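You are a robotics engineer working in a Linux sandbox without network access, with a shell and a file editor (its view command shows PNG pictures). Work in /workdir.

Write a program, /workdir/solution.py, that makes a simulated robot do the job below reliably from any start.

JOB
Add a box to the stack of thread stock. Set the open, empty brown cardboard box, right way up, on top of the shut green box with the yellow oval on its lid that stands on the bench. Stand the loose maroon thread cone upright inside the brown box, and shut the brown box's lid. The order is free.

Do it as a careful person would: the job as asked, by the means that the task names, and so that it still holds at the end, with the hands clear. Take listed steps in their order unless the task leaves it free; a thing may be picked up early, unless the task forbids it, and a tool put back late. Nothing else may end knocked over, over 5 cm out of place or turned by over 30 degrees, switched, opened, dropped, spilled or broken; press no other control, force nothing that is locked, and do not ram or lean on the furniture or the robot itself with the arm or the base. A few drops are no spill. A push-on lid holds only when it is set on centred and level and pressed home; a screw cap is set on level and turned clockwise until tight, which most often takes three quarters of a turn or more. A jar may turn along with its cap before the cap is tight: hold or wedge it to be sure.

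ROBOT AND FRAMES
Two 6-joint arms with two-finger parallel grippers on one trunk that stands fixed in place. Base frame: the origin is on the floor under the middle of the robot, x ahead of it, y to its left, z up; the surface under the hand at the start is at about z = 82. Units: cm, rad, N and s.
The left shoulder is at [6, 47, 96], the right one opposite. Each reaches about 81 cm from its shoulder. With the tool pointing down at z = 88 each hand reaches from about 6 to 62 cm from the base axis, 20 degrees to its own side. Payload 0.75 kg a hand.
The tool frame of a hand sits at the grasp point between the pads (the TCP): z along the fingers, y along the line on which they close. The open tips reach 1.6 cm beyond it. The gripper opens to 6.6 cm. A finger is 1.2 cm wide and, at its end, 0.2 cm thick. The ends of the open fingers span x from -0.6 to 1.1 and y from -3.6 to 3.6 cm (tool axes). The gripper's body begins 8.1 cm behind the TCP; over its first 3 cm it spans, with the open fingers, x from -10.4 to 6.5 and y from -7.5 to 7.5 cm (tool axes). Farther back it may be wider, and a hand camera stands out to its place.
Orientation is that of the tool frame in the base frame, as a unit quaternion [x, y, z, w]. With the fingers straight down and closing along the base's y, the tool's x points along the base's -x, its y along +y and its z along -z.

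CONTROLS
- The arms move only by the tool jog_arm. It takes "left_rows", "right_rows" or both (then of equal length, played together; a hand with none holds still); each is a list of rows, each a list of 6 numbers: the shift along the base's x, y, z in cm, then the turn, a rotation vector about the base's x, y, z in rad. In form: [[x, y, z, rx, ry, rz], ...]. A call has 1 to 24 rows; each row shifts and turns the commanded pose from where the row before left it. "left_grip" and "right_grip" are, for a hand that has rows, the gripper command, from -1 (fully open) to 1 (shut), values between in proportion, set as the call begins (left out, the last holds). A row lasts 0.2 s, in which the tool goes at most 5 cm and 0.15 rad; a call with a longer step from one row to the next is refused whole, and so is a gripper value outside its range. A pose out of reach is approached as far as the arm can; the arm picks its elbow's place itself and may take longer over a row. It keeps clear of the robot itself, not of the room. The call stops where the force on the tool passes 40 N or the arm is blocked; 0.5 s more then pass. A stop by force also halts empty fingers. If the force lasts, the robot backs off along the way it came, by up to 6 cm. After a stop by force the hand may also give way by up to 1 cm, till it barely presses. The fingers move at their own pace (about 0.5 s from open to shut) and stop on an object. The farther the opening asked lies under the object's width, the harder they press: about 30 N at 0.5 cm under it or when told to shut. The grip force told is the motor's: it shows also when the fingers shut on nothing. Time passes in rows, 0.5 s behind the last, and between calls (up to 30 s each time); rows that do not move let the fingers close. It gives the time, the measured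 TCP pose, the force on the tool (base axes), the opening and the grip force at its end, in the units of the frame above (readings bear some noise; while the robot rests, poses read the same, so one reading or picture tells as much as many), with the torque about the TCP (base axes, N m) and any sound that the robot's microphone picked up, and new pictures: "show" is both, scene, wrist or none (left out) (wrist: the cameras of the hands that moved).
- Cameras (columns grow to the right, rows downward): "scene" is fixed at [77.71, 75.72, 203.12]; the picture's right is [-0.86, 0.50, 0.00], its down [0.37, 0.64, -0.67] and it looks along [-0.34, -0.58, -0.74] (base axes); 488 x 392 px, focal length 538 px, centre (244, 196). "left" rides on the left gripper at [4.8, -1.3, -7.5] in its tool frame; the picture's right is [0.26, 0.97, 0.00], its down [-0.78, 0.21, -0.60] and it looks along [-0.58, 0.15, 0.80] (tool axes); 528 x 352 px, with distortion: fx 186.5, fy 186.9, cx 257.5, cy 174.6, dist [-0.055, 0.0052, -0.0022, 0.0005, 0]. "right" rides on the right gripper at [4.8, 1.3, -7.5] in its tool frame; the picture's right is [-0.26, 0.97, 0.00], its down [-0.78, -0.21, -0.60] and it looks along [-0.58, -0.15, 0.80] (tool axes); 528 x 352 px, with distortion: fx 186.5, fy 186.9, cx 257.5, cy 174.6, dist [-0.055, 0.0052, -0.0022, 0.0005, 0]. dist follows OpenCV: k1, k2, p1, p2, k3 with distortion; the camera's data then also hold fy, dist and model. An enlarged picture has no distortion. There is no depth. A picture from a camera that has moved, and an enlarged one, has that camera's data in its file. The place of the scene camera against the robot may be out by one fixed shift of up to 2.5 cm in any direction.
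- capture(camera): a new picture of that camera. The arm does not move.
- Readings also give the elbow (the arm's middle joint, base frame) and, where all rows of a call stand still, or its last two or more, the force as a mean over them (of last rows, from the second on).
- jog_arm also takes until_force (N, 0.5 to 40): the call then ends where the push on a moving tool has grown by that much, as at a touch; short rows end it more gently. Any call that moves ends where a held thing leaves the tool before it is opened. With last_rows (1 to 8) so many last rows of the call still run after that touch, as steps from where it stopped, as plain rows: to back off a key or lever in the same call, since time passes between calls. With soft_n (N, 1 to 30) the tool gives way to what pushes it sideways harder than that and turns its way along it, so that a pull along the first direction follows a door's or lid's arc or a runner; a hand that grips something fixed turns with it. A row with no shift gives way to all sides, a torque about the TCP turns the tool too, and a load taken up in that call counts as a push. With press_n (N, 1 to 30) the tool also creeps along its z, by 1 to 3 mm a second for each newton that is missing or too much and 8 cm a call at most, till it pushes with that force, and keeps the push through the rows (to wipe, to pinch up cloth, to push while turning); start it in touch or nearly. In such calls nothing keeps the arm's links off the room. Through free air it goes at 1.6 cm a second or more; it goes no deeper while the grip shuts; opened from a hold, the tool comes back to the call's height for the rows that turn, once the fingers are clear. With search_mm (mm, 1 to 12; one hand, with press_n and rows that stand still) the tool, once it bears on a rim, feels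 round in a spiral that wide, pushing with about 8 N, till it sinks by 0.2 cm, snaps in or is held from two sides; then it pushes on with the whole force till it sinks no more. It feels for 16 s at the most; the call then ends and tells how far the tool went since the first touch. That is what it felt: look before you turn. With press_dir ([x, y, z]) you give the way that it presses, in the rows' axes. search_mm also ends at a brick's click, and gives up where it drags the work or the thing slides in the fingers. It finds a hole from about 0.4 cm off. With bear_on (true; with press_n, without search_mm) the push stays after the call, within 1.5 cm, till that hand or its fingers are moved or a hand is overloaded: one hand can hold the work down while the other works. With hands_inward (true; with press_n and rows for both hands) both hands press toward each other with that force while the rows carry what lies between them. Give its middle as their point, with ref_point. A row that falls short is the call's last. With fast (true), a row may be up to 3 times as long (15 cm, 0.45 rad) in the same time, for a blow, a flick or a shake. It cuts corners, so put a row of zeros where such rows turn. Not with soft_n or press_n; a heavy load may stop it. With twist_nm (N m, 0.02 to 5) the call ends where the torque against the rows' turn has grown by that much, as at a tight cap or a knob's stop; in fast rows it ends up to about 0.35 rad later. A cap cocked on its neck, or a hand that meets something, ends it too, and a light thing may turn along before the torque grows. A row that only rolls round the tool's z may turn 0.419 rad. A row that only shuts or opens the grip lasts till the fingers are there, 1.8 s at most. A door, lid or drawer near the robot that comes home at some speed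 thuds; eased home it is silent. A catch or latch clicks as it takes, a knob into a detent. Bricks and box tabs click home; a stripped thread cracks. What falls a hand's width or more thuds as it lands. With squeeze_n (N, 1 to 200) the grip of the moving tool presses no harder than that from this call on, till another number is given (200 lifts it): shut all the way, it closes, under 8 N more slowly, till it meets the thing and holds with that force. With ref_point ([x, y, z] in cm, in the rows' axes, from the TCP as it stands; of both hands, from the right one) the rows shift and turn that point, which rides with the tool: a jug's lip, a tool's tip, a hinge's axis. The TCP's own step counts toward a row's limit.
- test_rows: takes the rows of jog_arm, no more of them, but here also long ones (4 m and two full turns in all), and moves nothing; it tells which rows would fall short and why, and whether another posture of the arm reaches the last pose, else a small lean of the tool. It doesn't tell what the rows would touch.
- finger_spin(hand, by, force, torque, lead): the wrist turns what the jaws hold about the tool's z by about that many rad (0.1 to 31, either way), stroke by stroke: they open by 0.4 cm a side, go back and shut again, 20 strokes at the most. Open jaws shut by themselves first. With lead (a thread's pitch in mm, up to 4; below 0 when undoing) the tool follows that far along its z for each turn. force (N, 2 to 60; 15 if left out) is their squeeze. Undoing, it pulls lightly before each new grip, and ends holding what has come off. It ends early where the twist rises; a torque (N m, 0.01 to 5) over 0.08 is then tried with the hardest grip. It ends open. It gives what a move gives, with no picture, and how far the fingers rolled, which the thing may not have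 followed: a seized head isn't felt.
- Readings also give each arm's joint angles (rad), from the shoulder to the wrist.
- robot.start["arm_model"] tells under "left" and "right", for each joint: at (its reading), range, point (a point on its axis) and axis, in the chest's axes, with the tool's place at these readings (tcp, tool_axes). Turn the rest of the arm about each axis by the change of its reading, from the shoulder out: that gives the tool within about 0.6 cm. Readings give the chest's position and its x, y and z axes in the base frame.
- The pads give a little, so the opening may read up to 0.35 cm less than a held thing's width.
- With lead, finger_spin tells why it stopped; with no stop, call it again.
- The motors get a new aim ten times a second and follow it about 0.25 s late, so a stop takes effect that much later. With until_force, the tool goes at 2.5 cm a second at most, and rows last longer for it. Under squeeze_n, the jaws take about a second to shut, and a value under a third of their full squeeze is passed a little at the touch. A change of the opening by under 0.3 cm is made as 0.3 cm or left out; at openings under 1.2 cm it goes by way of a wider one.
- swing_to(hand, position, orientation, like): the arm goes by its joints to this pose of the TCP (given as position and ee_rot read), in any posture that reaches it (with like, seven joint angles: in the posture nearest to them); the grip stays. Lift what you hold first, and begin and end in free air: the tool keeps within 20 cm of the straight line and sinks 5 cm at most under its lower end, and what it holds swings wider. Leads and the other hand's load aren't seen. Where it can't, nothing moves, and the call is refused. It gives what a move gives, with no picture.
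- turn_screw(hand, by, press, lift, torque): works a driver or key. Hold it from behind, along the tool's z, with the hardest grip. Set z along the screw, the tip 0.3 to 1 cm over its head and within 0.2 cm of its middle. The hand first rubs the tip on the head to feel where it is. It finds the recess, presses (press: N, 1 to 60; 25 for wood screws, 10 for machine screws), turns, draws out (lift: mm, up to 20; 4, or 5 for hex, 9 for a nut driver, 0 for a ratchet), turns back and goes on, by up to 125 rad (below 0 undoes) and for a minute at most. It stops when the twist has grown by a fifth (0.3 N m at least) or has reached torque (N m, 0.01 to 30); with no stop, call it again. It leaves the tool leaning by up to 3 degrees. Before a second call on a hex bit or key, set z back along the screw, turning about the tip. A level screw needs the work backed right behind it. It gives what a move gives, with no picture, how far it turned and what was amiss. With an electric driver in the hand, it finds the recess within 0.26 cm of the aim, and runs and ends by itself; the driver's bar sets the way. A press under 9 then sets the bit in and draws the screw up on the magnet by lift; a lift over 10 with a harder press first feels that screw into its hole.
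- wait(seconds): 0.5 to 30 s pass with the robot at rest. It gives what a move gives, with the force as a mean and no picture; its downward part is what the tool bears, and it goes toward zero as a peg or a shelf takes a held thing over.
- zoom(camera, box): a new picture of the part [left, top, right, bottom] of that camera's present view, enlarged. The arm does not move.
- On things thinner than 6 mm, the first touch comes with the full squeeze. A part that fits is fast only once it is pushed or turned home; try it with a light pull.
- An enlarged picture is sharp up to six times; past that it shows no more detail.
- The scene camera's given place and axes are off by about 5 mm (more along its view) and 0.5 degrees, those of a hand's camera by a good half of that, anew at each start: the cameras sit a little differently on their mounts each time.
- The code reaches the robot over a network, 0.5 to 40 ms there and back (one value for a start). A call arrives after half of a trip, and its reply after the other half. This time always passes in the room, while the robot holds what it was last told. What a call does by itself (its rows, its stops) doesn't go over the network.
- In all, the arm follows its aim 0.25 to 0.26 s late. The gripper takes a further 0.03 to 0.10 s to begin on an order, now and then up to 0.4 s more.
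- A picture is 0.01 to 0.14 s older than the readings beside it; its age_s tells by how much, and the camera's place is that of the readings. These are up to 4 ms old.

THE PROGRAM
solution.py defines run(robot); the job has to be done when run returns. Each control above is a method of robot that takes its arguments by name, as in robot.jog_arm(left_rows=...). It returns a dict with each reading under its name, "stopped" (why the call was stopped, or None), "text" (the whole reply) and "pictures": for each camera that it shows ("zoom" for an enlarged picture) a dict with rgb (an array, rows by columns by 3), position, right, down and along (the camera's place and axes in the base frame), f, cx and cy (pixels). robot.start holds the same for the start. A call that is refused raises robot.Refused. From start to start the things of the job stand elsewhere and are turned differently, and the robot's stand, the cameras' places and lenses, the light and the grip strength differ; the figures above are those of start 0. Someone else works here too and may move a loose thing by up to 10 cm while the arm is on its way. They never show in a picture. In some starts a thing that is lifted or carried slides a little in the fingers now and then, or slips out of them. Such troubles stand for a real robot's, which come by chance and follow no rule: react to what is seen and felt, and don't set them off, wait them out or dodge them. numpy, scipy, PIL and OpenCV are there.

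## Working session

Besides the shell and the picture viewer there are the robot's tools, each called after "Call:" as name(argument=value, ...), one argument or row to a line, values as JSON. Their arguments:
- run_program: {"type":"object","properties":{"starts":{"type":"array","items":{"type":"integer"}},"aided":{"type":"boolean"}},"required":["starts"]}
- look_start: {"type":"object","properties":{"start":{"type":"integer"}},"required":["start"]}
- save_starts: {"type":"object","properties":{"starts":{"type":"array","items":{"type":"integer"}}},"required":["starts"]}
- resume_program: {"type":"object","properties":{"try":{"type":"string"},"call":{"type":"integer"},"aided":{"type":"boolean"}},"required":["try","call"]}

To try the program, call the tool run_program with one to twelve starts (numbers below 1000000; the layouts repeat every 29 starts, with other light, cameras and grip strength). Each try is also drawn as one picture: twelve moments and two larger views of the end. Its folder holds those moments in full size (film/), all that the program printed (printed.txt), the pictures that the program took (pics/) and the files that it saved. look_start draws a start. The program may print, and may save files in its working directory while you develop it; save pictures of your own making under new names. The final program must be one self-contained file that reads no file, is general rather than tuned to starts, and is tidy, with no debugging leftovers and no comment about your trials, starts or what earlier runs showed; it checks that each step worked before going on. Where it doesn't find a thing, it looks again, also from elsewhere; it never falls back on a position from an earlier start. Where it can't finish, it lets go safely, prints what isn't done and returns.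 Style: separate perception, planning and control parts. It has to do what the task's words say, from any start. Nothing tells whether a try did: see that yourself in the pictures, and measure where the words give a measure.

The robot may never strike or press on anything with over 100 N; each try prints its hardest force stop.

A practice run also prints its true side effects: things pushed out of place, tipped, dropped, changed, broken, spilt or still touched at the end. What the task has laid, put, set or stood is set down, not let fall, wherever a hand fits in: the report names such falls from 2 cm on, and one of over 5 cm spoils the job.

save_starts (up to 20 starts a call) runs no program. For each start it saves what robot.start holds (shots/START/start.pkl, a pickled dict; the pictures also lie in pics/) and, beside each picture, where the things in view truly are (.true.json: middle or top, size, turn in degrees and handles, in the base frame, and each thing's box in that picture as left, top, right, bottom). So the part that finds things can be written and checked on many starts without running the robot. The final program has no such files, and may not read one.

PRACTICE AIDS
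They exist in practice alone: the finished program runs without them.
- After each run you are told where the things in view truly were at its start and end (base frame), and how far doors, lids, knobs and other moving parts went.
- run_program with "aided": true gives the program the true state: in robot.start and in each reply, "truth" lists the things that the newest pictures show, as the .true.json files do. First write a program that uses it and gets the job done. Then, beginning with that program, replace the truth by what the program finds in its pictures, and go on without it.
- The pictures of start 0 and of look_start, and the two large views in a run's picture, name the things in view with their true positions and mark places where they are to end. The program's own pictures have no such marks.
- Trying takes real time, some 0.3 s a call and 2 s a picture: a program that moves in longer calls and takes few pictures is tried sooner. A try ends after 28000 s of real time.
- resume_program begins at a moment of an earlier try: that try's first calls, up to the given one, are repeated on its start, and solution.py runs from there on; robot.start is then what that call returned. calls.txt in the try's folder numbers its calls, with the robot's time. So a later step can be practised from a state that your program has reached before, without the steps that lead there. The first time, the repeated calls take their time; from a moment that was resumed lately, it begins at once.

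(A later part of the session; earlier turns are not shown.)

```bash
cd /workdir; cat src/a_head.py src/d_control.py
```

```text
"""Stack the open brown box on the green box, stand the maroon cone in it and shut its lid.

Parts: geometry, perception, planning, control, and the job that ties them together.
Lengths are in cm, angles in degrees unless a name says otherwise.
"""
import itertools
from collections import Counter, namedtuple
from contextlib import suppress

import cv2
import numpy as np
from scipy.ndimage import maximum_filter
from scipy.optimize import minimize
from scipy.spatial.transform import Rotation

# ======================================================================================
# Geometry
# ======================================================================================

UP = np.array([0.0, 0.0, 1.0])
BENCH_Z = 82.0

# The frame of a thing lies in the middle of its underside. The brown box has its x toward
# the front, away from the hinge; both boxes are long in y.
BROWN = np.array([6.0, 10.0, 9.7])      # half width, half length, height
GREEN = np.array([6.25, 13.0, 11.8])
WALL = 0.3
HINGE = np.array([-6.0, 0.0, 9.8])
LID_LENGTH = 12.15
FLAP = np.array([11.8, 9.4, -1.85])     # a corner of the tuck flap, in the lid's frame
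LID_OPEN, LID_AJAR = 110.0, 8.0     # ajar, the flap rests on the rim
CONE_HEIGHT = 8.7
CONE_PROFILE = np.array([[0.0, 2.15], [0.6, 2.25], [6.9, 1.7], [7.3, 0.9], [8.7, 0.85]])  # z, radius

GRIP_HEIGHT = 4.3

# Cuts through a finger, in the tool frame: z, least and greatest x, outer y beyond the pad.
FINGER = np.array([[1.6, -0.3, 0.8, 0.2], [0.0, -0.7, 1.3, 0.8], [-1.3, -1.1, 1.7, 1.3],
                   [-2.6, -1.5, 2.2, 1.9], [-4.0, -2.0, 3.2, 2.4], [-5.3, -2.3, 3.4, 2.7],
                   [-6.6, -2.3, 2.8, 2.8], [-8.0, -1.7, 2.5, 2.8]])
FINGERTIP = np.array([[[1.21, 0.97, -0.4], [0.65, 0.53, 1.6]], [[0.65, 0, 1.6], [-0.14, 0, 1.6]],
                      [[-0.14, 0, 1.6], [-0.59, 0, -0.9]]])     # the edges that its camera sees
TIP = np.array([0.0, 0.0, 1.6])
FULL_OPEN = 6.6
CAMERA = np.array([4.8, 0.0, -7.5])     # a hand's camera in the tool frame


def about(axis, degrees):
    return Rotation.from_euler(axis, degrees, degrees=True).as_matrix()


def from_rotvec(vector):
    return Rotation.from_rotvec(vector).as_matrix()


def to_rotvec(matrix):
    return Rotation.from_matrix(matrix).as_rotvec()


def norm(vectors):
    return np.linalg.norm(vectors, axis=-1)


def unit(vectors):
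    return vectors / np.maximum(norm(vectors), 1e-9)[..., None]


def wrap(degrees, period=360.0):
    return (degrees + period / 2) % period - period / 2


def heading(vector):
    return float(np.degrees(np.arctan2(vector[1], vector[0])))


def turn_between(a, b):
    """The smallest rotation that takes direction a to direction b."""
    axis = np.cross(a, b)
    return from_rotvec(unit(axis) * np.arctan2(norm(axis), a @ b))


class Pose:
    """A place p and a rotation R."""

    def __init__(self, p, R=np.eye(3)):
        self.p, self.R = np.array(p, float), R

    def __call__(self, points):
        return np.asarray(points, float) @ self.R.T + self.p

    def __matmul__(self, other):
        return Pose(self(other.p), self.R @ other.R)

    def inverse(self):
        return Pose(-self.R.T @ self.p, self.R.T)

    def shifted(self, shift):
        return Pose(self.p + shift, self.R)

    def raised(self, height):
        return self.shifted(height * UP)

    def backed(self, distance):
        return self.shifted(-distance * self.R[:, 2])

    def turned(self, R, pivot):
        return Pose(pivot + R @ (self.p - pivot), R @ self.R)

    def levelled(self, z=None):
        return standing(self.p[0], self.p[1], self.p[2] if z is None else z, self.yaw)

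    @property
    def yaw(self):
        return heading(turn_between(self.R[:, 2], UP) @ self.R[:, 0])

    @property
    def tilt(self):
        return float(np.degrees(np.arccos(np.clip(self.R[2, 2], -1, 1))))


def standing(x, y, z, yaw=0.0):
    return Pose([x, y, z], about('z', yaw))


def lying(x, y, z, yaw=0.0):
    """The cone on its side on the level z, with its middle over x and y and its top toward yaw."""
    R = about('z', yaw) @ about('y', 95)
    return Pose([x, y, z + 1.9] - CONE_HEIGHT / 2 * R[:, 2], R)


def middle(cone):
    return cone([0, 0, CONE_HEIGHT / 2])


def height_of_width(width):
    """The height at which the tapering cone is so wide."""
    return float(np.interp(width / 2, CONE_PROFILE[:0:-1, 1], CONE_PROFILE[:0:-1, 0]))


def lid_frame(angle):
    """The lid in the brown box's frame, with x from the hinge to the free edge."""
    return Pose(HINGE, about('y', -angle))


# ======================================================================================
# Control
# ======================================================================================

class Setback(Exception):
    """A step did not go as planned; the job looks at things again and carries on."""


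class Bump(Setback):
    """The hand met something."""


class Impasse(Setback):
    """Something has happened that the job has no way to mend."""


class Link:
    """The robot, and its newest readings."""

    def __init__(self, robot):
        self.robot, self.readings = robot, robot.start

    def jog(self, **arguments):
        self.readings = self.robot.jog_arm(**arguments)
        return self.readings['stopped']


class Arm:
    """Moves one hand along poses, and makes up for the sag and friction of its joints."""

    # Paces, as the cm and rad of the longest row.
    FREE, CARRY, FINE, GENTLE = (4.0, 0.13), (2.4, 0.08), (1.2, 0.05), (0.12, 0.05)

    def __init__(self, link, side):
        self.link, self.side = link, side
        self.reach = Reach(side, link.readings)
        self.skew = np.eye(3)       # from the orientation as read to the one the cameras show
        self.sighted = None         # where the skew was measured last
        self.resync()

    def read(self, name):
        return self.link.readings[f'{self.side}_{name}']

    @property
    def tool(self):
        return Pose(self.read('position'), self.skew @ Rotation.from_quat(self.read('ee_rot')).as_matrix())

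    @property
    def opening(self):
        return self.read('width')

    @property
    def skew_doubt(self):
        """By how many degrees the skew may have changed since it was measured."""
        if self.sighted is None:
            return 3.5
        move = self.sighted.inverse() @ self.tool
        return min(1 + 0.06 * norm(move.p) + 2 * norm(to_rotvec(move.R)), 3.0)

    def resync(self):
        self.aim = self.tool
        self.command = Pose(self.aim.p, self.skew.T @ self.aim.R)
        self.bias = np.zeros(6)

    def correct_skew(self, R):
        """Take note that the hand is truly turned by R from where it was thought to be."""
        self.skew = from_rotvec(to_rotvec(R @ self.skew))
        self.aim = Pose(self.aim.p, R @ self.aim.R)
        self.sighted = self.tool

    def jog(self, rows, **options):
        stopped = self.link.jog(**{f'{self.side}_rows': rows}, **options)
        if stopped:
            self.resync()
            raise (Setback if 'held thing' in stopped else Bump)(f'the {self.side} arm stopped: {stopped}')

    def play(self, poses):
        rows = []
        for pose in poses:
            command = Pose(pose.p + self.bias[:3], from_rotvec(self.bias[3:]) @ self.skew.T @ pose.R)
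            count = steps_between(self.command, command, 4.8, 0.145)
            row = np.r_[command.p - self.command.p, to_rotvec(command.R @ self.command.R.T)] / count
            rows += [row.tolist()] * count
            self.command, self.aim = command, pose
        for first in range(0, len(rows), 24):
            self.jog(rows[first:first + 24])

    def error(self):
        tool = self.tool
        return np.r_[self.aim.p - tool.p, to_rotvec(self.aim.R @ tool.R.T)]

    def learn(self, gain=1.0):
        limit = [5, 5, 5, 0.25, 0.25, 0.25]
        self.bias = np.clip(self.bias + gain * self.error(), np.negative(limit), limit)

    def glide(self, goal, pace):
        """Ease along the straight line to the goal, as far as it is within reach."""
        start = self.aim
        count = steps_between(start, goal, pace[0] / 1.5, pace[1] / 1.5)
        pieces = int(np.ceil(count / 22))
        shares = np.linspace(0, 1, int(np.ceil(count / pieces)) + 1)[1:]
        for piece in range(pieces):
            self.play([self.reach.drawn_in(blend(start, goal, (piece + share) / pieces), Reach.UTMOST)
                       for share in shares ** 2 * (3 - 2 * shares)])

    def settle(self, tolerance=0.25):
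        for _ in range(3):
            error = self.error()
            if norm(error[:3]) < tolerance and norm(error[3:]) < tolerance / 12:
                break
            self.learn()
            self.play([self.aim])

    def follow(self, waypoints, pace, tolerance=0.25):
        for waypoint in waypoints[:-1]:
            self.glide(waypoint, pace)
            self.settle(1.2)
        self.glide(waypoints[-1], pace)
        self.settle(tolerance)

    def creep(self, waypoints, stride=1.6):
        """Go in short strides, each of which makes up for the error of the one before."""
        for goal in waypoints:
            start = self.aim
            count = steps_between(start, goal, stride, 0.08)
            for share in np.arange(1, count + 1) / count:
                self.glide(blend(start, goal, share), self.FINE)
                self.learn(0.8)

    def set_down(self, goal, beyond, pace=FINE):
        """Lower the hand step by step to the goal, and up to so far beyond it, till it bears on
        something. The friction of the joints stalls it too, most of all at first, so a stall with
        little force has to last longer, and longer still if the goal is far below."""
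        step, stalled, allowed = 0.5, 0.0, 2.5
        while self.tool.p[2] > goal.p[2] - beyond:
            height = self.tool.p[2]
            pose = blend(self.aim, goal, step / max(self.aim.p[2] - goal.p[2] - 1, step))
            try:
                self.glide(Pose([*pose.p[:2], self.aim.p[2] - step], pose.R), pace)
            except Bump:
                if self.tool.p[2] > goal.p[2] + 3:
                    raise
                return
            sunk = height - self.tool.p[2]
            stalled += step - sunk
            firm, longer = (9, 2.0) if self.tool.p[2] < goal.p[2] + 1.3 else (14, 3.5)
            if sunk > step / 2:
                stalled, allowed, lag = 0.0, 0.75, self.error()[2]
                self.aim = self.aim.raised(-lag)
                self.bias[2] += lag
                self.learn(0.8)
            elif stalled >= allowed + longer * (self.read('force')[2] < firm):
                return

    def ease_off(self):
        """Stop pressing down."""
        self.glide(self.aim.raised(max(-self.error()[2] - 0.15, 0)), self.FINE)

    def grip(self, opening, **options):
        value = float(np.clip(1 - 2 * opening / FULL_OPEN, -1, 1))
        self.jog([[0.0] * 6], **{f'{self.side}_grip': value}, **options)
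```

```bash
cd /workdir; awk '$1>=150' runs/032_start211/jogs.txt | cut -c1-230 | tail -90; cat dev/trace.py | head -120
```

```text
208 236s left 1 [25.7  3.5 99.3] [-1.  -4.   5.8] 6.6 s46.2/46.3  B/G[-3.4 -4.8 -0. ] y-3 t0 C/B[ 2.1 -1.8 -0.1] t0 L-0
209 237s left 1 [26.3  3.6 99.1] [-1.4  2.7  4.6] 6.6 s46.3/46.2  B/G[-3.4 -4.8 -0. ] y-3 t0 C/B[ 2.1 -1.8 -0.1] t0 L-0
210 238s left 1 [27.   3.6 99. ] [-4.  12.4  0.5] 6.6 s46.5/46.2  B/G[-3.4 -4.8 -0. ] y-3 t0 C/B[ 2.1 -1.8 -0.1] t0 L-0
211 239s left 1 [27.6  3.5 99.3] [-4.6 16.7 -2.3] 6.6 s46.8/46.5  B/G[-3.4 -4.8 -0. ] y-3 t0 C/B[ 2.1 -1.8 -0.1] t0 L-0
212 239s left 1 [28.2  3.4 99.4] [-4.  16.5 -2.5] 6.6 s46.9/46.7  B/G[-3.4 -4.8 -0. ] y-3 t0 C/B[ 2.1 -1.8 -0.1] t0 L-0
213 240s left 1 [28.7  3.3 99.2] [-4.9 16.5 -2. ] 6.6 s47.1/46.7  B/G[-3.4 -4.8 -0. ] y-3 t0 C/B[ 2.1 -1.8 -0.1] t0 L-0
214 241s left 1 [29.4  3.4 99.3] [-3.6 14.  -0.8] 6.6 s47.3/46.8  B/G[-3.3 -4.1 -0. ] y-3 t0 C/B[ 2.1 -1.8 -0.1] t0 L-0
215 242s left 1 [30.1  3.4 99.3] [-5.6 17.2 -1.4] 6.6 s47.5/47.0  B/G[-3.3 -3.4 -0. ] y-2 t0 C/B[ 2.1 -1.8 -0.1] t0 L-0
216 242s left 1 [30.8  3.3 99.3] [-5.7 17.6 -1.4] 6.6 s47.7/47.3  B/G[-3.3 -2.7 -0. ] y-2 t0 C/B[ 2.2 -1.8 -0.1] t0 L-0
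217 243s left 1 [31.3  3.2 99.4] [-5.8 16.6 -3.4] 6.6 s47.9/47.5  B/G[-3.2 -2.2 -0. ] y-2 t0 C/B[ 2.1 -1.8 -0.1] t0 L-0
218 244s left 1 [32.   3.3 99.3] [-5.5 16.2 -1.6] 6.6 s48.0/47.6  B/G[-3.2 -1.5 -0. ] y-2 t0 C/B[ 2.1 -1.8 -0.1] t0 L-0
219 244s left 1 [32.6  3.2 99.2] [-6.4 17.6 -2.9] 6.6 s48.3/47.9  B/G[-3.2 -1.  -0. ] y-2 t0 C/B[ 2.1 -1.8 -0.1] t0 L-0
220 245s left 1 [33.3  3.4 99.3] [-7.  17.4 -2.2] 6.6 s48.4/48.0  B/G[-3.2 -0.2 -0. ] y-1 t0 C/B[ 2.1 -1.9 -0.1] t0 L-0
221 247s left 8 [ 22.6   3.1 101.2] [  1.5 -14.6  -2.2] 6.6 s47.5/47.4  B/G[-3.2 -0.2 -0. ] y-1 t0 C/B[ 2.1 -1.9 -0.1] t0 L-0
222 248s left 1 [ 22.2   3.3 102.5] [  2.1 -19.    0.2] 6.6 s47.4/47.3  B/G[-3.2 -0.2 -0. ] y-1 t0 C/B[ 2.1 -1.9 -0.1] t0 L-0
223 252s left 17 [ 29.7  47.  113.6] [-10.4  -2.1 -12.1] 6.6 s45.3/44.9  B/G[-3.2 -0.2 -0. ] y-1 t0 C/B[ 2.1 -1.9 -0.1] t0 L-0
224 253s left 1 [ 30.1  47.2 112.5] [3.3 1.8 8. ] 6.6 s44.1/44.1  B/G[-3.2 -0.2 -0. ] y-1 t0 C/B[ 2.1 -1.9 -0.1] t0 L-0
227 254s left 1 [ 30.1  47.2 112.4] [3.2 0.9 7.5] 6.6 s44.1/44.0  B/G[-3.2 -0.2 -0. ] y-1 t0 C/B[ 2.1 -1.9 -0.1] t0 L-0
228 259s left 21 [ 44.5  16.9 101.9] [-17.1   5.6  -2.8] 6.6 s46.5/46.1  B/G[-3.2 -0.2 -0. ] y-1 t0 C/B[ 2.1 -1.9 -0.1] t0 L-0
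229 260s left 1 [ 44.2  16.2 102.3] [-13.1   7.9  -2.8] 6.6 s46.7/46.4  B/G[-3.2 -0.2 -0. ] y-1 t0 C/B[ 2.1 -1.9 -0.1] t0 L-0
230 262s left 6 [44.1 12.8 99.4] [-13.2   8.2  -0.5] 6.6 s46.8/46.4  B/G[-3.2 -0.2 -0. ] y-1 t0 C/B[ 2.1 -1.9 -0.1] t0 L-0
231 262s left 1 [44.  12.2 99.4] [-16.    8.1  -0.8] 6.6 s47.1/46.6  B/G[-3.2 -0.2 -0. ] y-1 t0 C/B[ 2.1 -1.9 -0.1] t0 L-0
232 263s left 1 [44.1 11.5 99.3] [-15.3   9.2  -1. ] 6.6 s47.4/46.9  B/G[-3.2 -0.2 -0. ] y-1 t0 C/B[ 2.1 -1.9 -0.1] t0 L-0
233 264s left 1 [44.2 11.  99.3] [-14.7  10.6  -0.9] 6.6 s47.6/47.1  B/G[-2.9 -0.2 -0. ] y-2 t0 C/B[ 2.1 -1.8 -0.1] t0 L-0
234 265s left 1 [44.2 10.3 99.4] [-14.8   9.7  -1.8] 6.6 s47.9/47.4  B/G[-2.3 -0.1 -0. ] y-4 t0 C/B[ 2.  -1.9 -0.1] t0 L-0
235 265s left 1 [44.1  9.5 99.3] [-14.9  11.2  -0.3] 6.6 s48.2/47.6  B/G[-1.5 -0.2 -0. ] y-4 t0 C/B[ 2.  -1.9 -0.1] t0 L-0
236 266s left 1 [44.2  9.  99.3] [-14.9  11.9  -2.3] 6.6 s48.5/47.9  B/G[-0.9 -0.2 -0. ] y-4 t0 C/B[ 2.  -1.9 -0.1] t0 L-0
237 267s left 1 [44.1  8.2 99.2] [-14.7  11.8  -1.3] 6.6 s48.9/48.3  B/G[-0.1 -0.3 -0. ] y-4 t0 C/B[ 2.  -1.9 -0.1] t0 L-0
238 267s left 1 [44.1  7.5 99.4] [-14.8  11.1  -0.5] 6.6 s49.2/48.7  B/G[ 0.5 -0.3 -0. ] y-4 t0 C/B[ 2.1 -1.9 -0.1] t0 L-0
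239 268s left 1 [44.1  6.8 99.4] [-10.4   8.4   0.4] 6.6 s49.4/49.0  B/G[ 1.2 -0.4 -0. ] y-4 t0 C/B[ 2.1 -1.8 -0.1] t0 L-0
240 270s left 7 [ 44.7  15.5 101.1] [17.  -8.1 -0.9] 6.6 s46.6/46.6  B/G[ 1.4 -0.4 -0. ] y-3 t0 C/B[ 2.  -1.9 -0.1] t0 L-0
241 271s left 1 [ 44.4  16.4 102.4] [17.6 -8.  -0.2] 6.6 s46.4/46.4  B/G[ 1.4 -0.4 -0. ] y-3 t0 C/B[ 2.  -1.9 -0.1] t0 L-0
242 276s left 21 [ 30.   47.1 113.1] [ 0.7 -2.2 -9.4] 6.6 s44.8/44.4  B/G[ 1.4 -0.4 -0. ] y-3 t0 C/B[ 2.  -1.9 -0.1] t0 L-0
245 277s right 1 [ 30.5 -34.5 112.2] [3.  0.9 0.3] 6.6 s40.4/48.4  B/G[ 1.4 -0.4 -0. ] y-3 t0 C/B[ 2.  -1.9 -0.1] t0 L-0
246 281s right 20 [ 41.1  -8.8 104.9] [-13.7 -18.7  -1.8] 6.56 s38.7/54.5  B/G[-0.5  0.3 -0. ] y-5 t0 C/B[ 2.2 -1.8 -0.2] t0 L-0
247 282s right 5 [ 41.1  -8.4 104.7] [-5.9 -8.7  4. ] 6.56 s37.7/54.5  B/G[-0.8  0.4 -0. ] y-5 t0 C/B[ 2.2 -1.9 -0.1] t0 L-0
248 282s right 1 [ 42.4  -8.1 102.7] [-5.1 -4.3  1.9] 6.6 s39.1/54.6  B/G[-1.7  0.9 -0. ] y-7 t0 C/B[ 2.3 -1.9 -0.1] t0 L-0
249 283s right 1 [ 43.1  -8.1 101.9] [-15.6 -17.3  -5.6] 6.6 s40.0/54.7  B/G[-2.  1. -0.] y-8 t0 C/B[ 2.2 -1.9 -0.1] t0 L-0
250 285s right 6 [43.8 -4.6 98.9] [-14.9 -19.8  -5.7] 6.6 s40.3/56.3  B/G[-5.4  2.   0.1] y-18 t1 C/B[ 2.4 -1.9 -0.2] t1 L-0
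251 286s right 1 [43.7 -4.6 99.1] [-15.3 -21.9  -8.8] 6.6 s40.3/56.3  B/G[-5.4  2.   0.1] y-18 t1 C/B[ 2.4 -1.9 -0.2] t1 L-0
252 286s right 1 [43.6 -4.6 99.2] [-16.  -21.9  -8.3] 6.6 s40.3/56.4  B/G[-5.4  2.   0.1] y-18 t1 C/B[ 2.3 -1.9 -0.2] t1 L0
253 287s right 1 [43.6 -4.6 99.3] [-5.8 -8.2 -2.6] 6.6 s40.3/56.4  B/G[-5.4  2.   0.1] y-18 t1 C/B[ 2.3 -1.9 -0.2] t1 L0
254 288s right 1 [43.6 -4.  99.6] [-16.7 -23.8  -9.1] 6.6 s40.5/56.8  B/G[-5.6  2.   0.1] y-18 t4 C/B[ 2.3 -1.9 -0.1] t4 L0
255 288s right 1 [43.7 -3.4 99.3] [-18.1 -24.9  -8.1] 6.6 s40.7/57.1  B/G[-5.9  2.   0.1] y-18 t8 C/B[ 2.3 -1.9  0.1] t8 L-0
256 289s right 1 [43.7 -2.8 99.3] [-18.3 -24.5  -9.9] 6.6 s40.9/57.6  B/G[-6.3  2.   0.1] y-18 t12 C/B[ 2.3 -1.9  0.2] t12 L-0
257 290s right 1 [43.8 -2.1 99.2] [-19.  -26.5  -9.4] 6.6 s41.2/58.1  B/G[-6.7  2.   0.1] y-20 t14 C/B[ 2.3 -1.8  0.2] t14 L-0
258 291s right 1 [43.9 -1.5 99.5] [-19.9 -27.5 -10. ] 6.6 s41.6/58.7  B/G[-7.8  2.1 -0.2] y-22 t22 C/B[ 2.4 -1.8  0.4] t22 L-0
259 291s right 1 [43.9 -0.9 99.3] [-19.9 -28.5 -10.7] 6.6 s41.8/59.0  B/G[-14.4   6.4 -10.6] y-112 t90 C/B[ 7.2  1.2 -3.8] t95 L0
260 292s right 1 [43.9 -0.3 99.3] [-20.  -29.1 -10.9] 6.6 s42.2/59.3  B/G[-14.4   6.4 -10.6] y-112 t90 C/B[ 7.2  1.2 -3.8] t95 L0
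261 293s right 1 [43.9  0.4 99.3] [-19.8 -29.6  -9.8] 6.6 s42.6/59.8  B/G[-14.4   6.4 -10.6] y-112 t90 C/B[ 7.2  1.2 -3.8] t95 L0
262 294s right 6 [ 43.3  -7.5 100.7] [17.5 23.4  6.7] 6.6 s40.0/55.2  B/G[-14.4   6.4 -10.6] y-112 t90 C/B[ 7.2  1.2 -3.8] t95 L0
263 295s right 1 [ 43.3  -7.6 101.1] [ -2.7  -2.8 -10.5] 6.6 s40.6/55.4  B/G[-14.4   6.4 -10.6] y-112 t90 C/B[ 7.2  1.2 -3.8] t95 L0
264 296s right 1 [ 43.4  -7.6 102.8] [-5.4 -5.8 -9.6] 6.6 s41.3/56.0  B/G[-14.4   6.4 -10.6] y-112 t90 C/B[ 7.2  1.2 -3.8] t95 L0
265 297s right 1 [ 43.4  -7.6 102.8] [-3.6 -2.8 -4.8] 6.6 s41.2/56.1  B/G[-14.4   6.4 -10.6] y-112 t90 C/B[ 7.2  1.2 -3.8] t95 L0
266 299s right 20 [ 37.7 -22.5 107.5] [20.7 17.1  8.7] 6.6 s47.1/56.7  B/G[-14.4   6.4 -10.6] y-112 t90 C/B[ 7.2  1.2 -3.8] t95 L0
267 300s right 4 [ 34.4 -22.6 110.2] [20.3 16.9 11.5] 6.6 s47.6/55.5  B/G[-14.4   6.4 -10.6] y-112 t90 C/B[ 7.2  1.2 -3.8] t95 L0
268 301s right 1 [ 34.3 -22.6 110.2] [ 1.  -0.3 -7.3] 6.6 s47.7/55.4  B/G[-14.4   6.4 -10.6] y-112 t90 C/B[ 7.2  1.2 -3.8] t95 L0
269 302s right 1 [ 34.3 -22.6 110.2] [ 0.7  0.6 -6.3] 6.6 s47.7/55.4  B/G[-14.4   6.4 -10.6] y-112 t90 C/B[ 7.2  1.2 -3.8] t95 L0
272 304s left 1 [ 29.9  47.2 113.5] [ 2.8 -0.1  0.3] 6.6 s44.8/44.7  B/G[-14.4   6.4 -10.6] y-112 t90 C/B[ 7.2  1.2 -3.8] t95 L0
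273 307s left 12 [ 40.8  35.6 108.7] [-12.    1.9  -4.7] 6.6 s44.3/44.0  B/G[-14.4   6.4 -10.6] y-112 t90 C/B[ 7.2  1.2 -3.8] t95 L0
274 310s left 12 [ 52.4  23.9 103.5] [-22.6   2.   -3.6] 6.6 s53.7/53.3  B/G[-14.4   6.4 -10.6] y-112 t90 C/B[ 7.2  1.2 -3.8] t95 L0
275 311s left 1 [ 52.7  23.4 102.3] [-22.1   4.1  -2.8] 6.6 s53.9/53.6  B/G[-14.4   6.4 -10.6] y-112 t90 C/B[ 7.2  1.2 -3.8] t95 L0
276 313s left 6 [52.6 20.  99.6] [ 4.6 -0.6  6.2] 6.6 s53.1/53.1  B/G[-14.4   6.4 -10.6] y-112 t90 C/B[ 7.2  1.2 -3.8] t95 L0
277 313s left 1 [52.2 19.9 99.1] [ 7.4 -0.5  5.1] 6.6 s52.9/52.8  B/G[-14.4   6.4 -10.6] y-112 t90 C/B[ 7.2  1.2 -3.8] t95 L0
278 314s left 1 [52.1 19.2 99. ] [-0.6  1.   4.7] 6.6 s52.9/52.8  B/G[-14.4   6.4 -10.6] y-112 t90 C/B[ 7.2  1.2 -3.8] t95 L0
279 315s left 1 [52.  18.8 99. ] [0.  0.8 3. ] 6.6 s53.0/52.8  B/G[-14.4   6.4 -10.6] y-112 t90 C/B[ 7.2  1.2 -3.8] t95 L0
280 315s left 1 [51.7 18.1 99. ] [-19.5   5.8  -1.3] 6.6 s53.1/52.8  B/G[-14.4   6.4 -10.6] y-112 t90 C/B[ 7.2  1.2 -3.8] t95 L0
281 316s left 1 [51.9 17.5 99.2] [-20.9   7.   -1.3] 6.6 s53.3/53.0  B/G[-14.4   6.4 -10.6] y-112 t90 C/B[ 7.2  1.2 -3.8] t95 L0
282 317s left 1 [51.9 16.8 99.3] [-12.1   4.4   0.7] 6.6 s53.4/53.0  B/G[-14.4   6.4 -10.6] y-112 t90 C/B[ 7.2  1.2 -3.8] t95 L0
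283 318s left 1 [51.8 16.  99.2] [-14.7   6.4  -0.8] 6.6 s53.3/53.0  B/G[-14.4   6.4 -10.6] y-112 t90 C/B[ 7.2  1.2 -3.8] t95 L0
284 318s left 1 [51.7 15.4 99.2] [-4.4  2.4  1.4] 6.6 s53.3/53.0  B/G[-14.4   6.4 -10.6] y-112 t90 C/B[ 7.2  1.2 -3.8] t95 L0
285 319s left 1 [51.7 14.7 99.2] [-6.8  4.   2.1] 6.6 s53.2/53.0  B/G[-14.4   6.4 -10.6] y-112 t90 C/B[ 7.2  1.2 -3.8] t95 L0
286 320s left 1 [51.7 14.1 99.3] [0.2 1.4 2.2] 6.6 s53.2/53.0  B/G[-14.4   6.4 -10.6] y-112 t90 C/B[ 7.2  1.2 -3.8] t95 L0
287 321s left 1 [51.5 13.3 99.2] [-1.6  1.5  2.4] 6.6 s53.2/53.0  B/G[-14.4   6.4 -10.6] y-112 t90 C/B[ 7.2  1.2 -3.8] t95 L0
288 321s left 1 [51.5 12.7 99.2] [ 1.  -0.2  1.9] 6.6 s53.2/53.0  B/G[-14.4   6.4 -10.6] y-112 t90 C/B[ 7.2  1.2 -3.8] t95 L0
289 322s left 1 [51.3 12.  99.2] [3.1 1.2 2.2] 6.6 s53.2/53.0  B/G[-14.4   6.4 -10.6] y-112 t90 C/B[ 7.2  1.2 -3.8] t95 L0
290 323s left 1 [51.1 11.3 99.1] [-17.4   8.3  -2.8] 6.6 s53.3/53.0  B/G[-14.4   6.4 -10.6] y-112 t90 C/B[ 7.2  1.2 -3.8] t95 L0
291 323s left 1 [51.2 10.7 99.3] [-16.1   8.1  -1. ] 6.6 s53.4/53.1  B/G[-14.4   6.4 -10.6] y-112 t90 C/B[ 7.2  1.2 -3.8] t95 L0
292 324s left 1 [51.1 10.  99.3] [-20.   10.7  -0.8] 6.6 s53.5/53.2  B/G[-14.4   6.4 -10.6] y-112 t90 C/B[ 7.2  1.2 -3.8] t95 L0
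293 325s left 1 [51.2  9.2 99.2] [-13.3   6.9   1.1] 6.6 s53.6/53.2  B/G[-14.4   6.4 -10.6] y-112 t90 C/B[ 7.2  1.2 -3.8] t95 L0
294 326s left 1 [51.   8.6 99.2] [-18.7  10.5  -1.1] 6.6 s53.7/53.4  B/G[-14.4   6.4 -10.6] y-112 t90 C/B[ 7.2  1.2 -3.8] t95 L0
295 326s left 1 [51.   8.  99.2] [-19.3  10.9  -1.6] 6.6 s53.8/53.5  B/G[-14.4   6.4 -10.6] y-112 t90 C/B[ 7.2  1.2 -3.8] t95 L0
296 327s left 1 [50.9  7.2 99.3] [-19.8  11.7  -1.9] 6.6 s53.9/53.6  B/G[-14.4   6.4 -10.6] y-112 t90 C/B[ 7.2  1.2 -3.8] t95 L0
297 328s left 1 [50.8  6.6 99.2] [-19.6  11.2  -2.2] 6.6 s54.0/53.7  B/G[-14.4   6.4 -10.6] y-112 t90 C/B[ 7.2  1.2 -3.8] t95 L0
298 328s left 1 [50.8  6.  99.1] [-20.4  11.1  -1.4] 6.6 s54.1/53.8  B/G[-14.4   6.4 -10.6] y-112 t90 C/B[ 7.2  1.2 -3.8] t95 L0
299 331s left 12 [ 52.9  23.  100.8] [-5.5  0.  -8.1] 6.6 s53.9/53.5  B/G[-14.4   6.4 -10.6] y-112 t90 C/B[ 7.2  1.2 -3.8] t95 L0
300 332s left 1 [ 53.   23.2 101.8] [-1.8 -1.7 -7.9] 6.6 s54.1/53.9  B/G[-14.4   6.4 -10.6] y-112 t90 C/B[ 7.2  1.2 -3.8] t95 L0
301 335s left 12 [ 41.9  35.1 108.4] [15.1 -2.6  5.3] 6.6 s44.7/44.6  B/G[-14.4   6.4 -10.6] y-112 t90 C/B[ 7.2  1.2 -3.8] t95 L0
302 338s left 12 [ 30.4  46.9 113.5] [ 0.7 -0.1 -9.6] 6.6 s45.0/44.8  B/G[-14.4   6.4 -10.6] y-112 t90 C/B[ 7.2  1.2 -3.8] t95 L0
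303 339s left 1 [ 30.   47.1 112.6] [12.  -1.   9.1] 6.6 s44.0/44.1  B/G[-14.4   6.4 -10.6] y-112 t90 C/B[ 7.2  1.2 -3.8] t95 L0
# ---- dev tracing
import pickle as _pk, time as _tm, traceback as _tb
_run=run
def run(robot):
    np.set_printoptions(precision=1,suppress=True,linewidth=200)
    F=open('trace.txt','w'); REC=[]; S={'n':0,'truth':{},'clock':0,'calls':0,'tilt':0}
    def log(*a): print('%3d'%(S['calls']),*a,file=F,flush=True)
    def note(T):
        for t in T or []:
            if t['name']=='old empty box': S['truth']['B']=t; S['tilt']=max(S['tilt'],t['tilt'])
            if t['name']=='Tajuleem box of red thread': S['truth']['G']=t
            if t['name']=='thread cone' and max(t['size'])<9: S['truth']['C']=t
            if t['name']=='lid' and 'B' in S['truth'] and abs(norm(np.subtract(t['pivot'],S['truth']['B']['centre']))-7.8)<.25: S['truth']['L']=t
    def tr(k):
        t=S['truth'].get(k)
        return '' if t is None else '%s*%s y%.0f t%s'%(k,np.array(t['centre']),t['yaw'],t['tilt'])
    def rel():
        T=S['truth']; o=''
        if 'B' in T and 'G' in T:
            B,G=(standing(*T[k]['centre'],T[k]['yaw']) for k in 'BG'); G=standing(*G.p,270+wrap(G.yaw-270,180))
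            o+='B/G%s y%.0f t%d'%(G.inverse()(B.p)-[0,0,10.9],wrap(B.yaw-G.yaw),T['B']['tilt'])
            if 'C' in T: o+=' C/B%s t%d'%(B.inverse()(T['C']['centre']),T['C']['tilt'])
            if 'L' in T: o+=' L%.0f'%T['L']['now']
        return o
    class Proxy:
        start=robot.start; Refused=robot.Refused
        def __getattr__(s,name):
            f=getattr(robot,name)
            def g(**k):
                before=rel()
                r=f(**k); S['calls']+=1; S['clock']=r.get('clock',S['clock']); note(r.get('truth'))
                if r.get('pictures'): S['pic']=list(r['pictures'].values())[0]
                if name=='jog_arm':
                    h='left' if 'left_rows' in k else 'right'
                    print(S['calls'],'%.0fs'%S['clock'],h,len(k[h+'_rows']),np.array(r[h+'_position']),np.array(r[h+'_force']),r[h+'_width'],'s%.1f/%.1f'%(S['arm'].reach.stretch(S['arm'].command)+0*S['arm'].bias[0],norm(np.array(r[h+'_position'])-S['arm'].reach.hand*Rotation.from_quat(r[h+'_ee_rot']).as_matrix()[:,2]-S['arm'].reach.shoulder)),r['stopped'] or '',rel(),file=J,flush=True)
                    if h+'_grip' in k: log('  grip',h,'%.2f'%k[h+'_grip'],'->',r[h+'_width'],*(('|',before,'=>',rel()) if before!=rel() else ()))
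                    if r['stopped']: log('  STOPPED',r['stopped'])
                    snd=[l for l in r['text'].splitlines() if 'heard' in l.lower()]
                    if snd: log('  SOUND',snd)
                return r
            return g
    J=open('jogs.txt','w'); note(robot.start.get('truth'))
    def record(view,shape,fit,kind,guess,extra=''):
        S['kind']=kind
        im=np.clip(view.rgb*1.3,0,255).astype(np.uint8); m=view.free==0; im[m]=im[m]//2+np.array([0,0,50],np.uint8)
        P,T=shape.strokes(fit.pose.inverse()(view.origin))
        for a,b in zip(view.project(fit.pose(P-.2*T)),view.project(fit.pose(P+.2*T))):
            if np.abs(a).max()<2000: cv2.line(im,tuple((a*16).astype(int)),tuple((b*16).astype(int)),(0,255,255),1,cv2.LINE_AA,4)
        S['n']+=1
        cv2.putText(im,'%d %s %.2f'%(S['n'],kind,fit.score),(4,16),0,.55,(255,255,0),2)
        cv2.imwrite('fit%02d.jpg'%S['n'],im[...,::-1])
        REC.append(dict(n=S['n'],kind=kind,phase=S.get('phase'),pic=S['pic'],origin=view.origin,axes=view.axes,free=view.free>0,guess=(guess.p,guess.R),fit=(fit.pose.p,fit.pose.R,fit.score),truth=dict(S['truth'])))
        mid={'B':4.85,'G':5.7,'C':4.35}[kind]; t=S['truth'].get(kind)
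        err='' if t is None else 'err%s y%.0f t*%s'%(fit.pose([0,0,mid])-t['centre'],0 if kind=='C' else wrap(fit.pose.yaw-t['yaw'],180 if kind=='G' else 360),t['tilt'])
        log('  fit%02d'%S['n'],kind,'scene' if view.dist is None else 'wrist','%.2f/%d s%.0f'%(fit.score,fit.seen,fit.surprise),'t%.1f'%fit.pose.tilt,'d%s'%(fit.pose.p-guess.p),err or (fit.pose.p,round(fit.pose.yaw)),extra)
    G=globals()
    otrack=Eyes.track; osweep=Eyes.sweep; oloc=G['locate']
    def loc(view,shape,belief,radius=0.0,*a,**k):
        fit=oloc(view,shape,belief,radius,*a,**k)
        if not radius: S['near']=fit
        return fit
    G['locate']=loc
    def track(self,view,shape,belief,*a,**k):
        S['in']=1; S['far']=None; fit=otrack(self,view,shape,belief,*a,**k); S['in']=0; n,f=S['near'],S['far']
        record(view,shape,fit or n,'B' if shape.brown else 'G',belief.pose,('REJECTED ' if fit is None else '')+('FAR near%.2f'%n.score if fit is not None and fit is f else 'far%.2f@%.0f'%(merit(f),norm(f.pose.p-n.pose.p)) if f and norm(f.pose.p-n.pose.p)>1.5 else '')); return fit
    Eyes.track=track
    def sweep(view,shape,belief,*a,**k):
        S['far']=fit=osweep(view,shape,belief,*a,**k)
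        if not S.get('in'): record(view,shape,fit,'B' if shape.brown else 'G',belief.pose,'sweep')
        return fit
    Eyes.sweep=staticmethod(sweep)
    ouns=Eyes.unskew
    def uns(arm,fit):
        p=ouns(arm,fit); k=S['kind']; t=S['truth'].get(k)
        if t: log('      ->',arm.side,'err',p([0,0,{'B':4.85,'G':5.7}[k]])-t['centre'],'y%.0f'%wrap(p.yaw-t['yaw'],180),'skew',np.degrees(to_rotvec(arm.skew)))
        return p
    Eyes.unskew=staticmethod(uns)
    ocone=G['locate_cone']
    def lc(view,belief,*a,**k):
        fit=ocone(view,belief,*a,**k); record(view,ConeShape(),fit,'C',belief.pose); return fit
    G['locate_cone']=lc
    ojog=Arm.jog
    def jog(self,*a,**k):
        S['arm']=self; return ojog(self,*a,**k)
    Arm.jog=jog
    ocreep=Arm.creep
    def creep(self,w,*a,**k):
        b=self.bias.copy(); S['drift']=0; S['b0']=b
        try: return ocreep(self,w,*a,**k)
        finally:
            if S['drift']>1.5: log('  creep drift %.1f'%S['drift'],self.bias[:3]-b[:3])
    Arm.creep=creep
    olearn=Arm.learn
    def learn(self,*a):
        olearn(self,*a); S['drift']=max(S.get('drift',0),norm((self.bias-S.get('b0',self.bias))[:3]))
    Arm.learn=learn
    oins=G['entry_path']
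    def ins(reach,box,lid,hold):
        r=oins(reach,box,lid,hold)
        if r:
            q=box.inverse()@r[-1]@hold; b=loaded_hand('left',hold); bl=brown_blocks(box,lid)
            log('  plan spot',q.p[:2],'turn %.0f lean %.0f'%(q.yaw,np.degrees(np.arccos(-r[-1].R[2,2]))),'room',np.array([room_inside(reach,p,b,bl) for p in r]))
        return r
    G['entry_path']=ins
    opl=G['plan_loading']
    def pl(*a):
        r=opl(*a); log('  loading',tuple(r)); return r
    G['plan_loading']=pl
    def wrapm(cls,name,after=None):
        o=getattr(cls,name)
        def m(self,*a,**k):
            if not after: log(name,rel(),'maxtilt %d'%S['tilt']); S['tilt']=0; S['phase']=name
            try: r=o(self,*a,**k)
            except Setback as e:
                if not getattr(e,'logged',0): log('SETBACK',e); e.logged=1
                raise
            if after: log(' ',name,after(self,r,a))
            return r
        m.__name__=name; setattr(cls,name,m)
    for n in [n for n in vars(Job) if n.split('_')[0] in('survey','take','put','shut','recover','right','stand','nudge','give','turn','open','square','let','lower','align') or n=='look_inside']: wrapm(Job,n)
```

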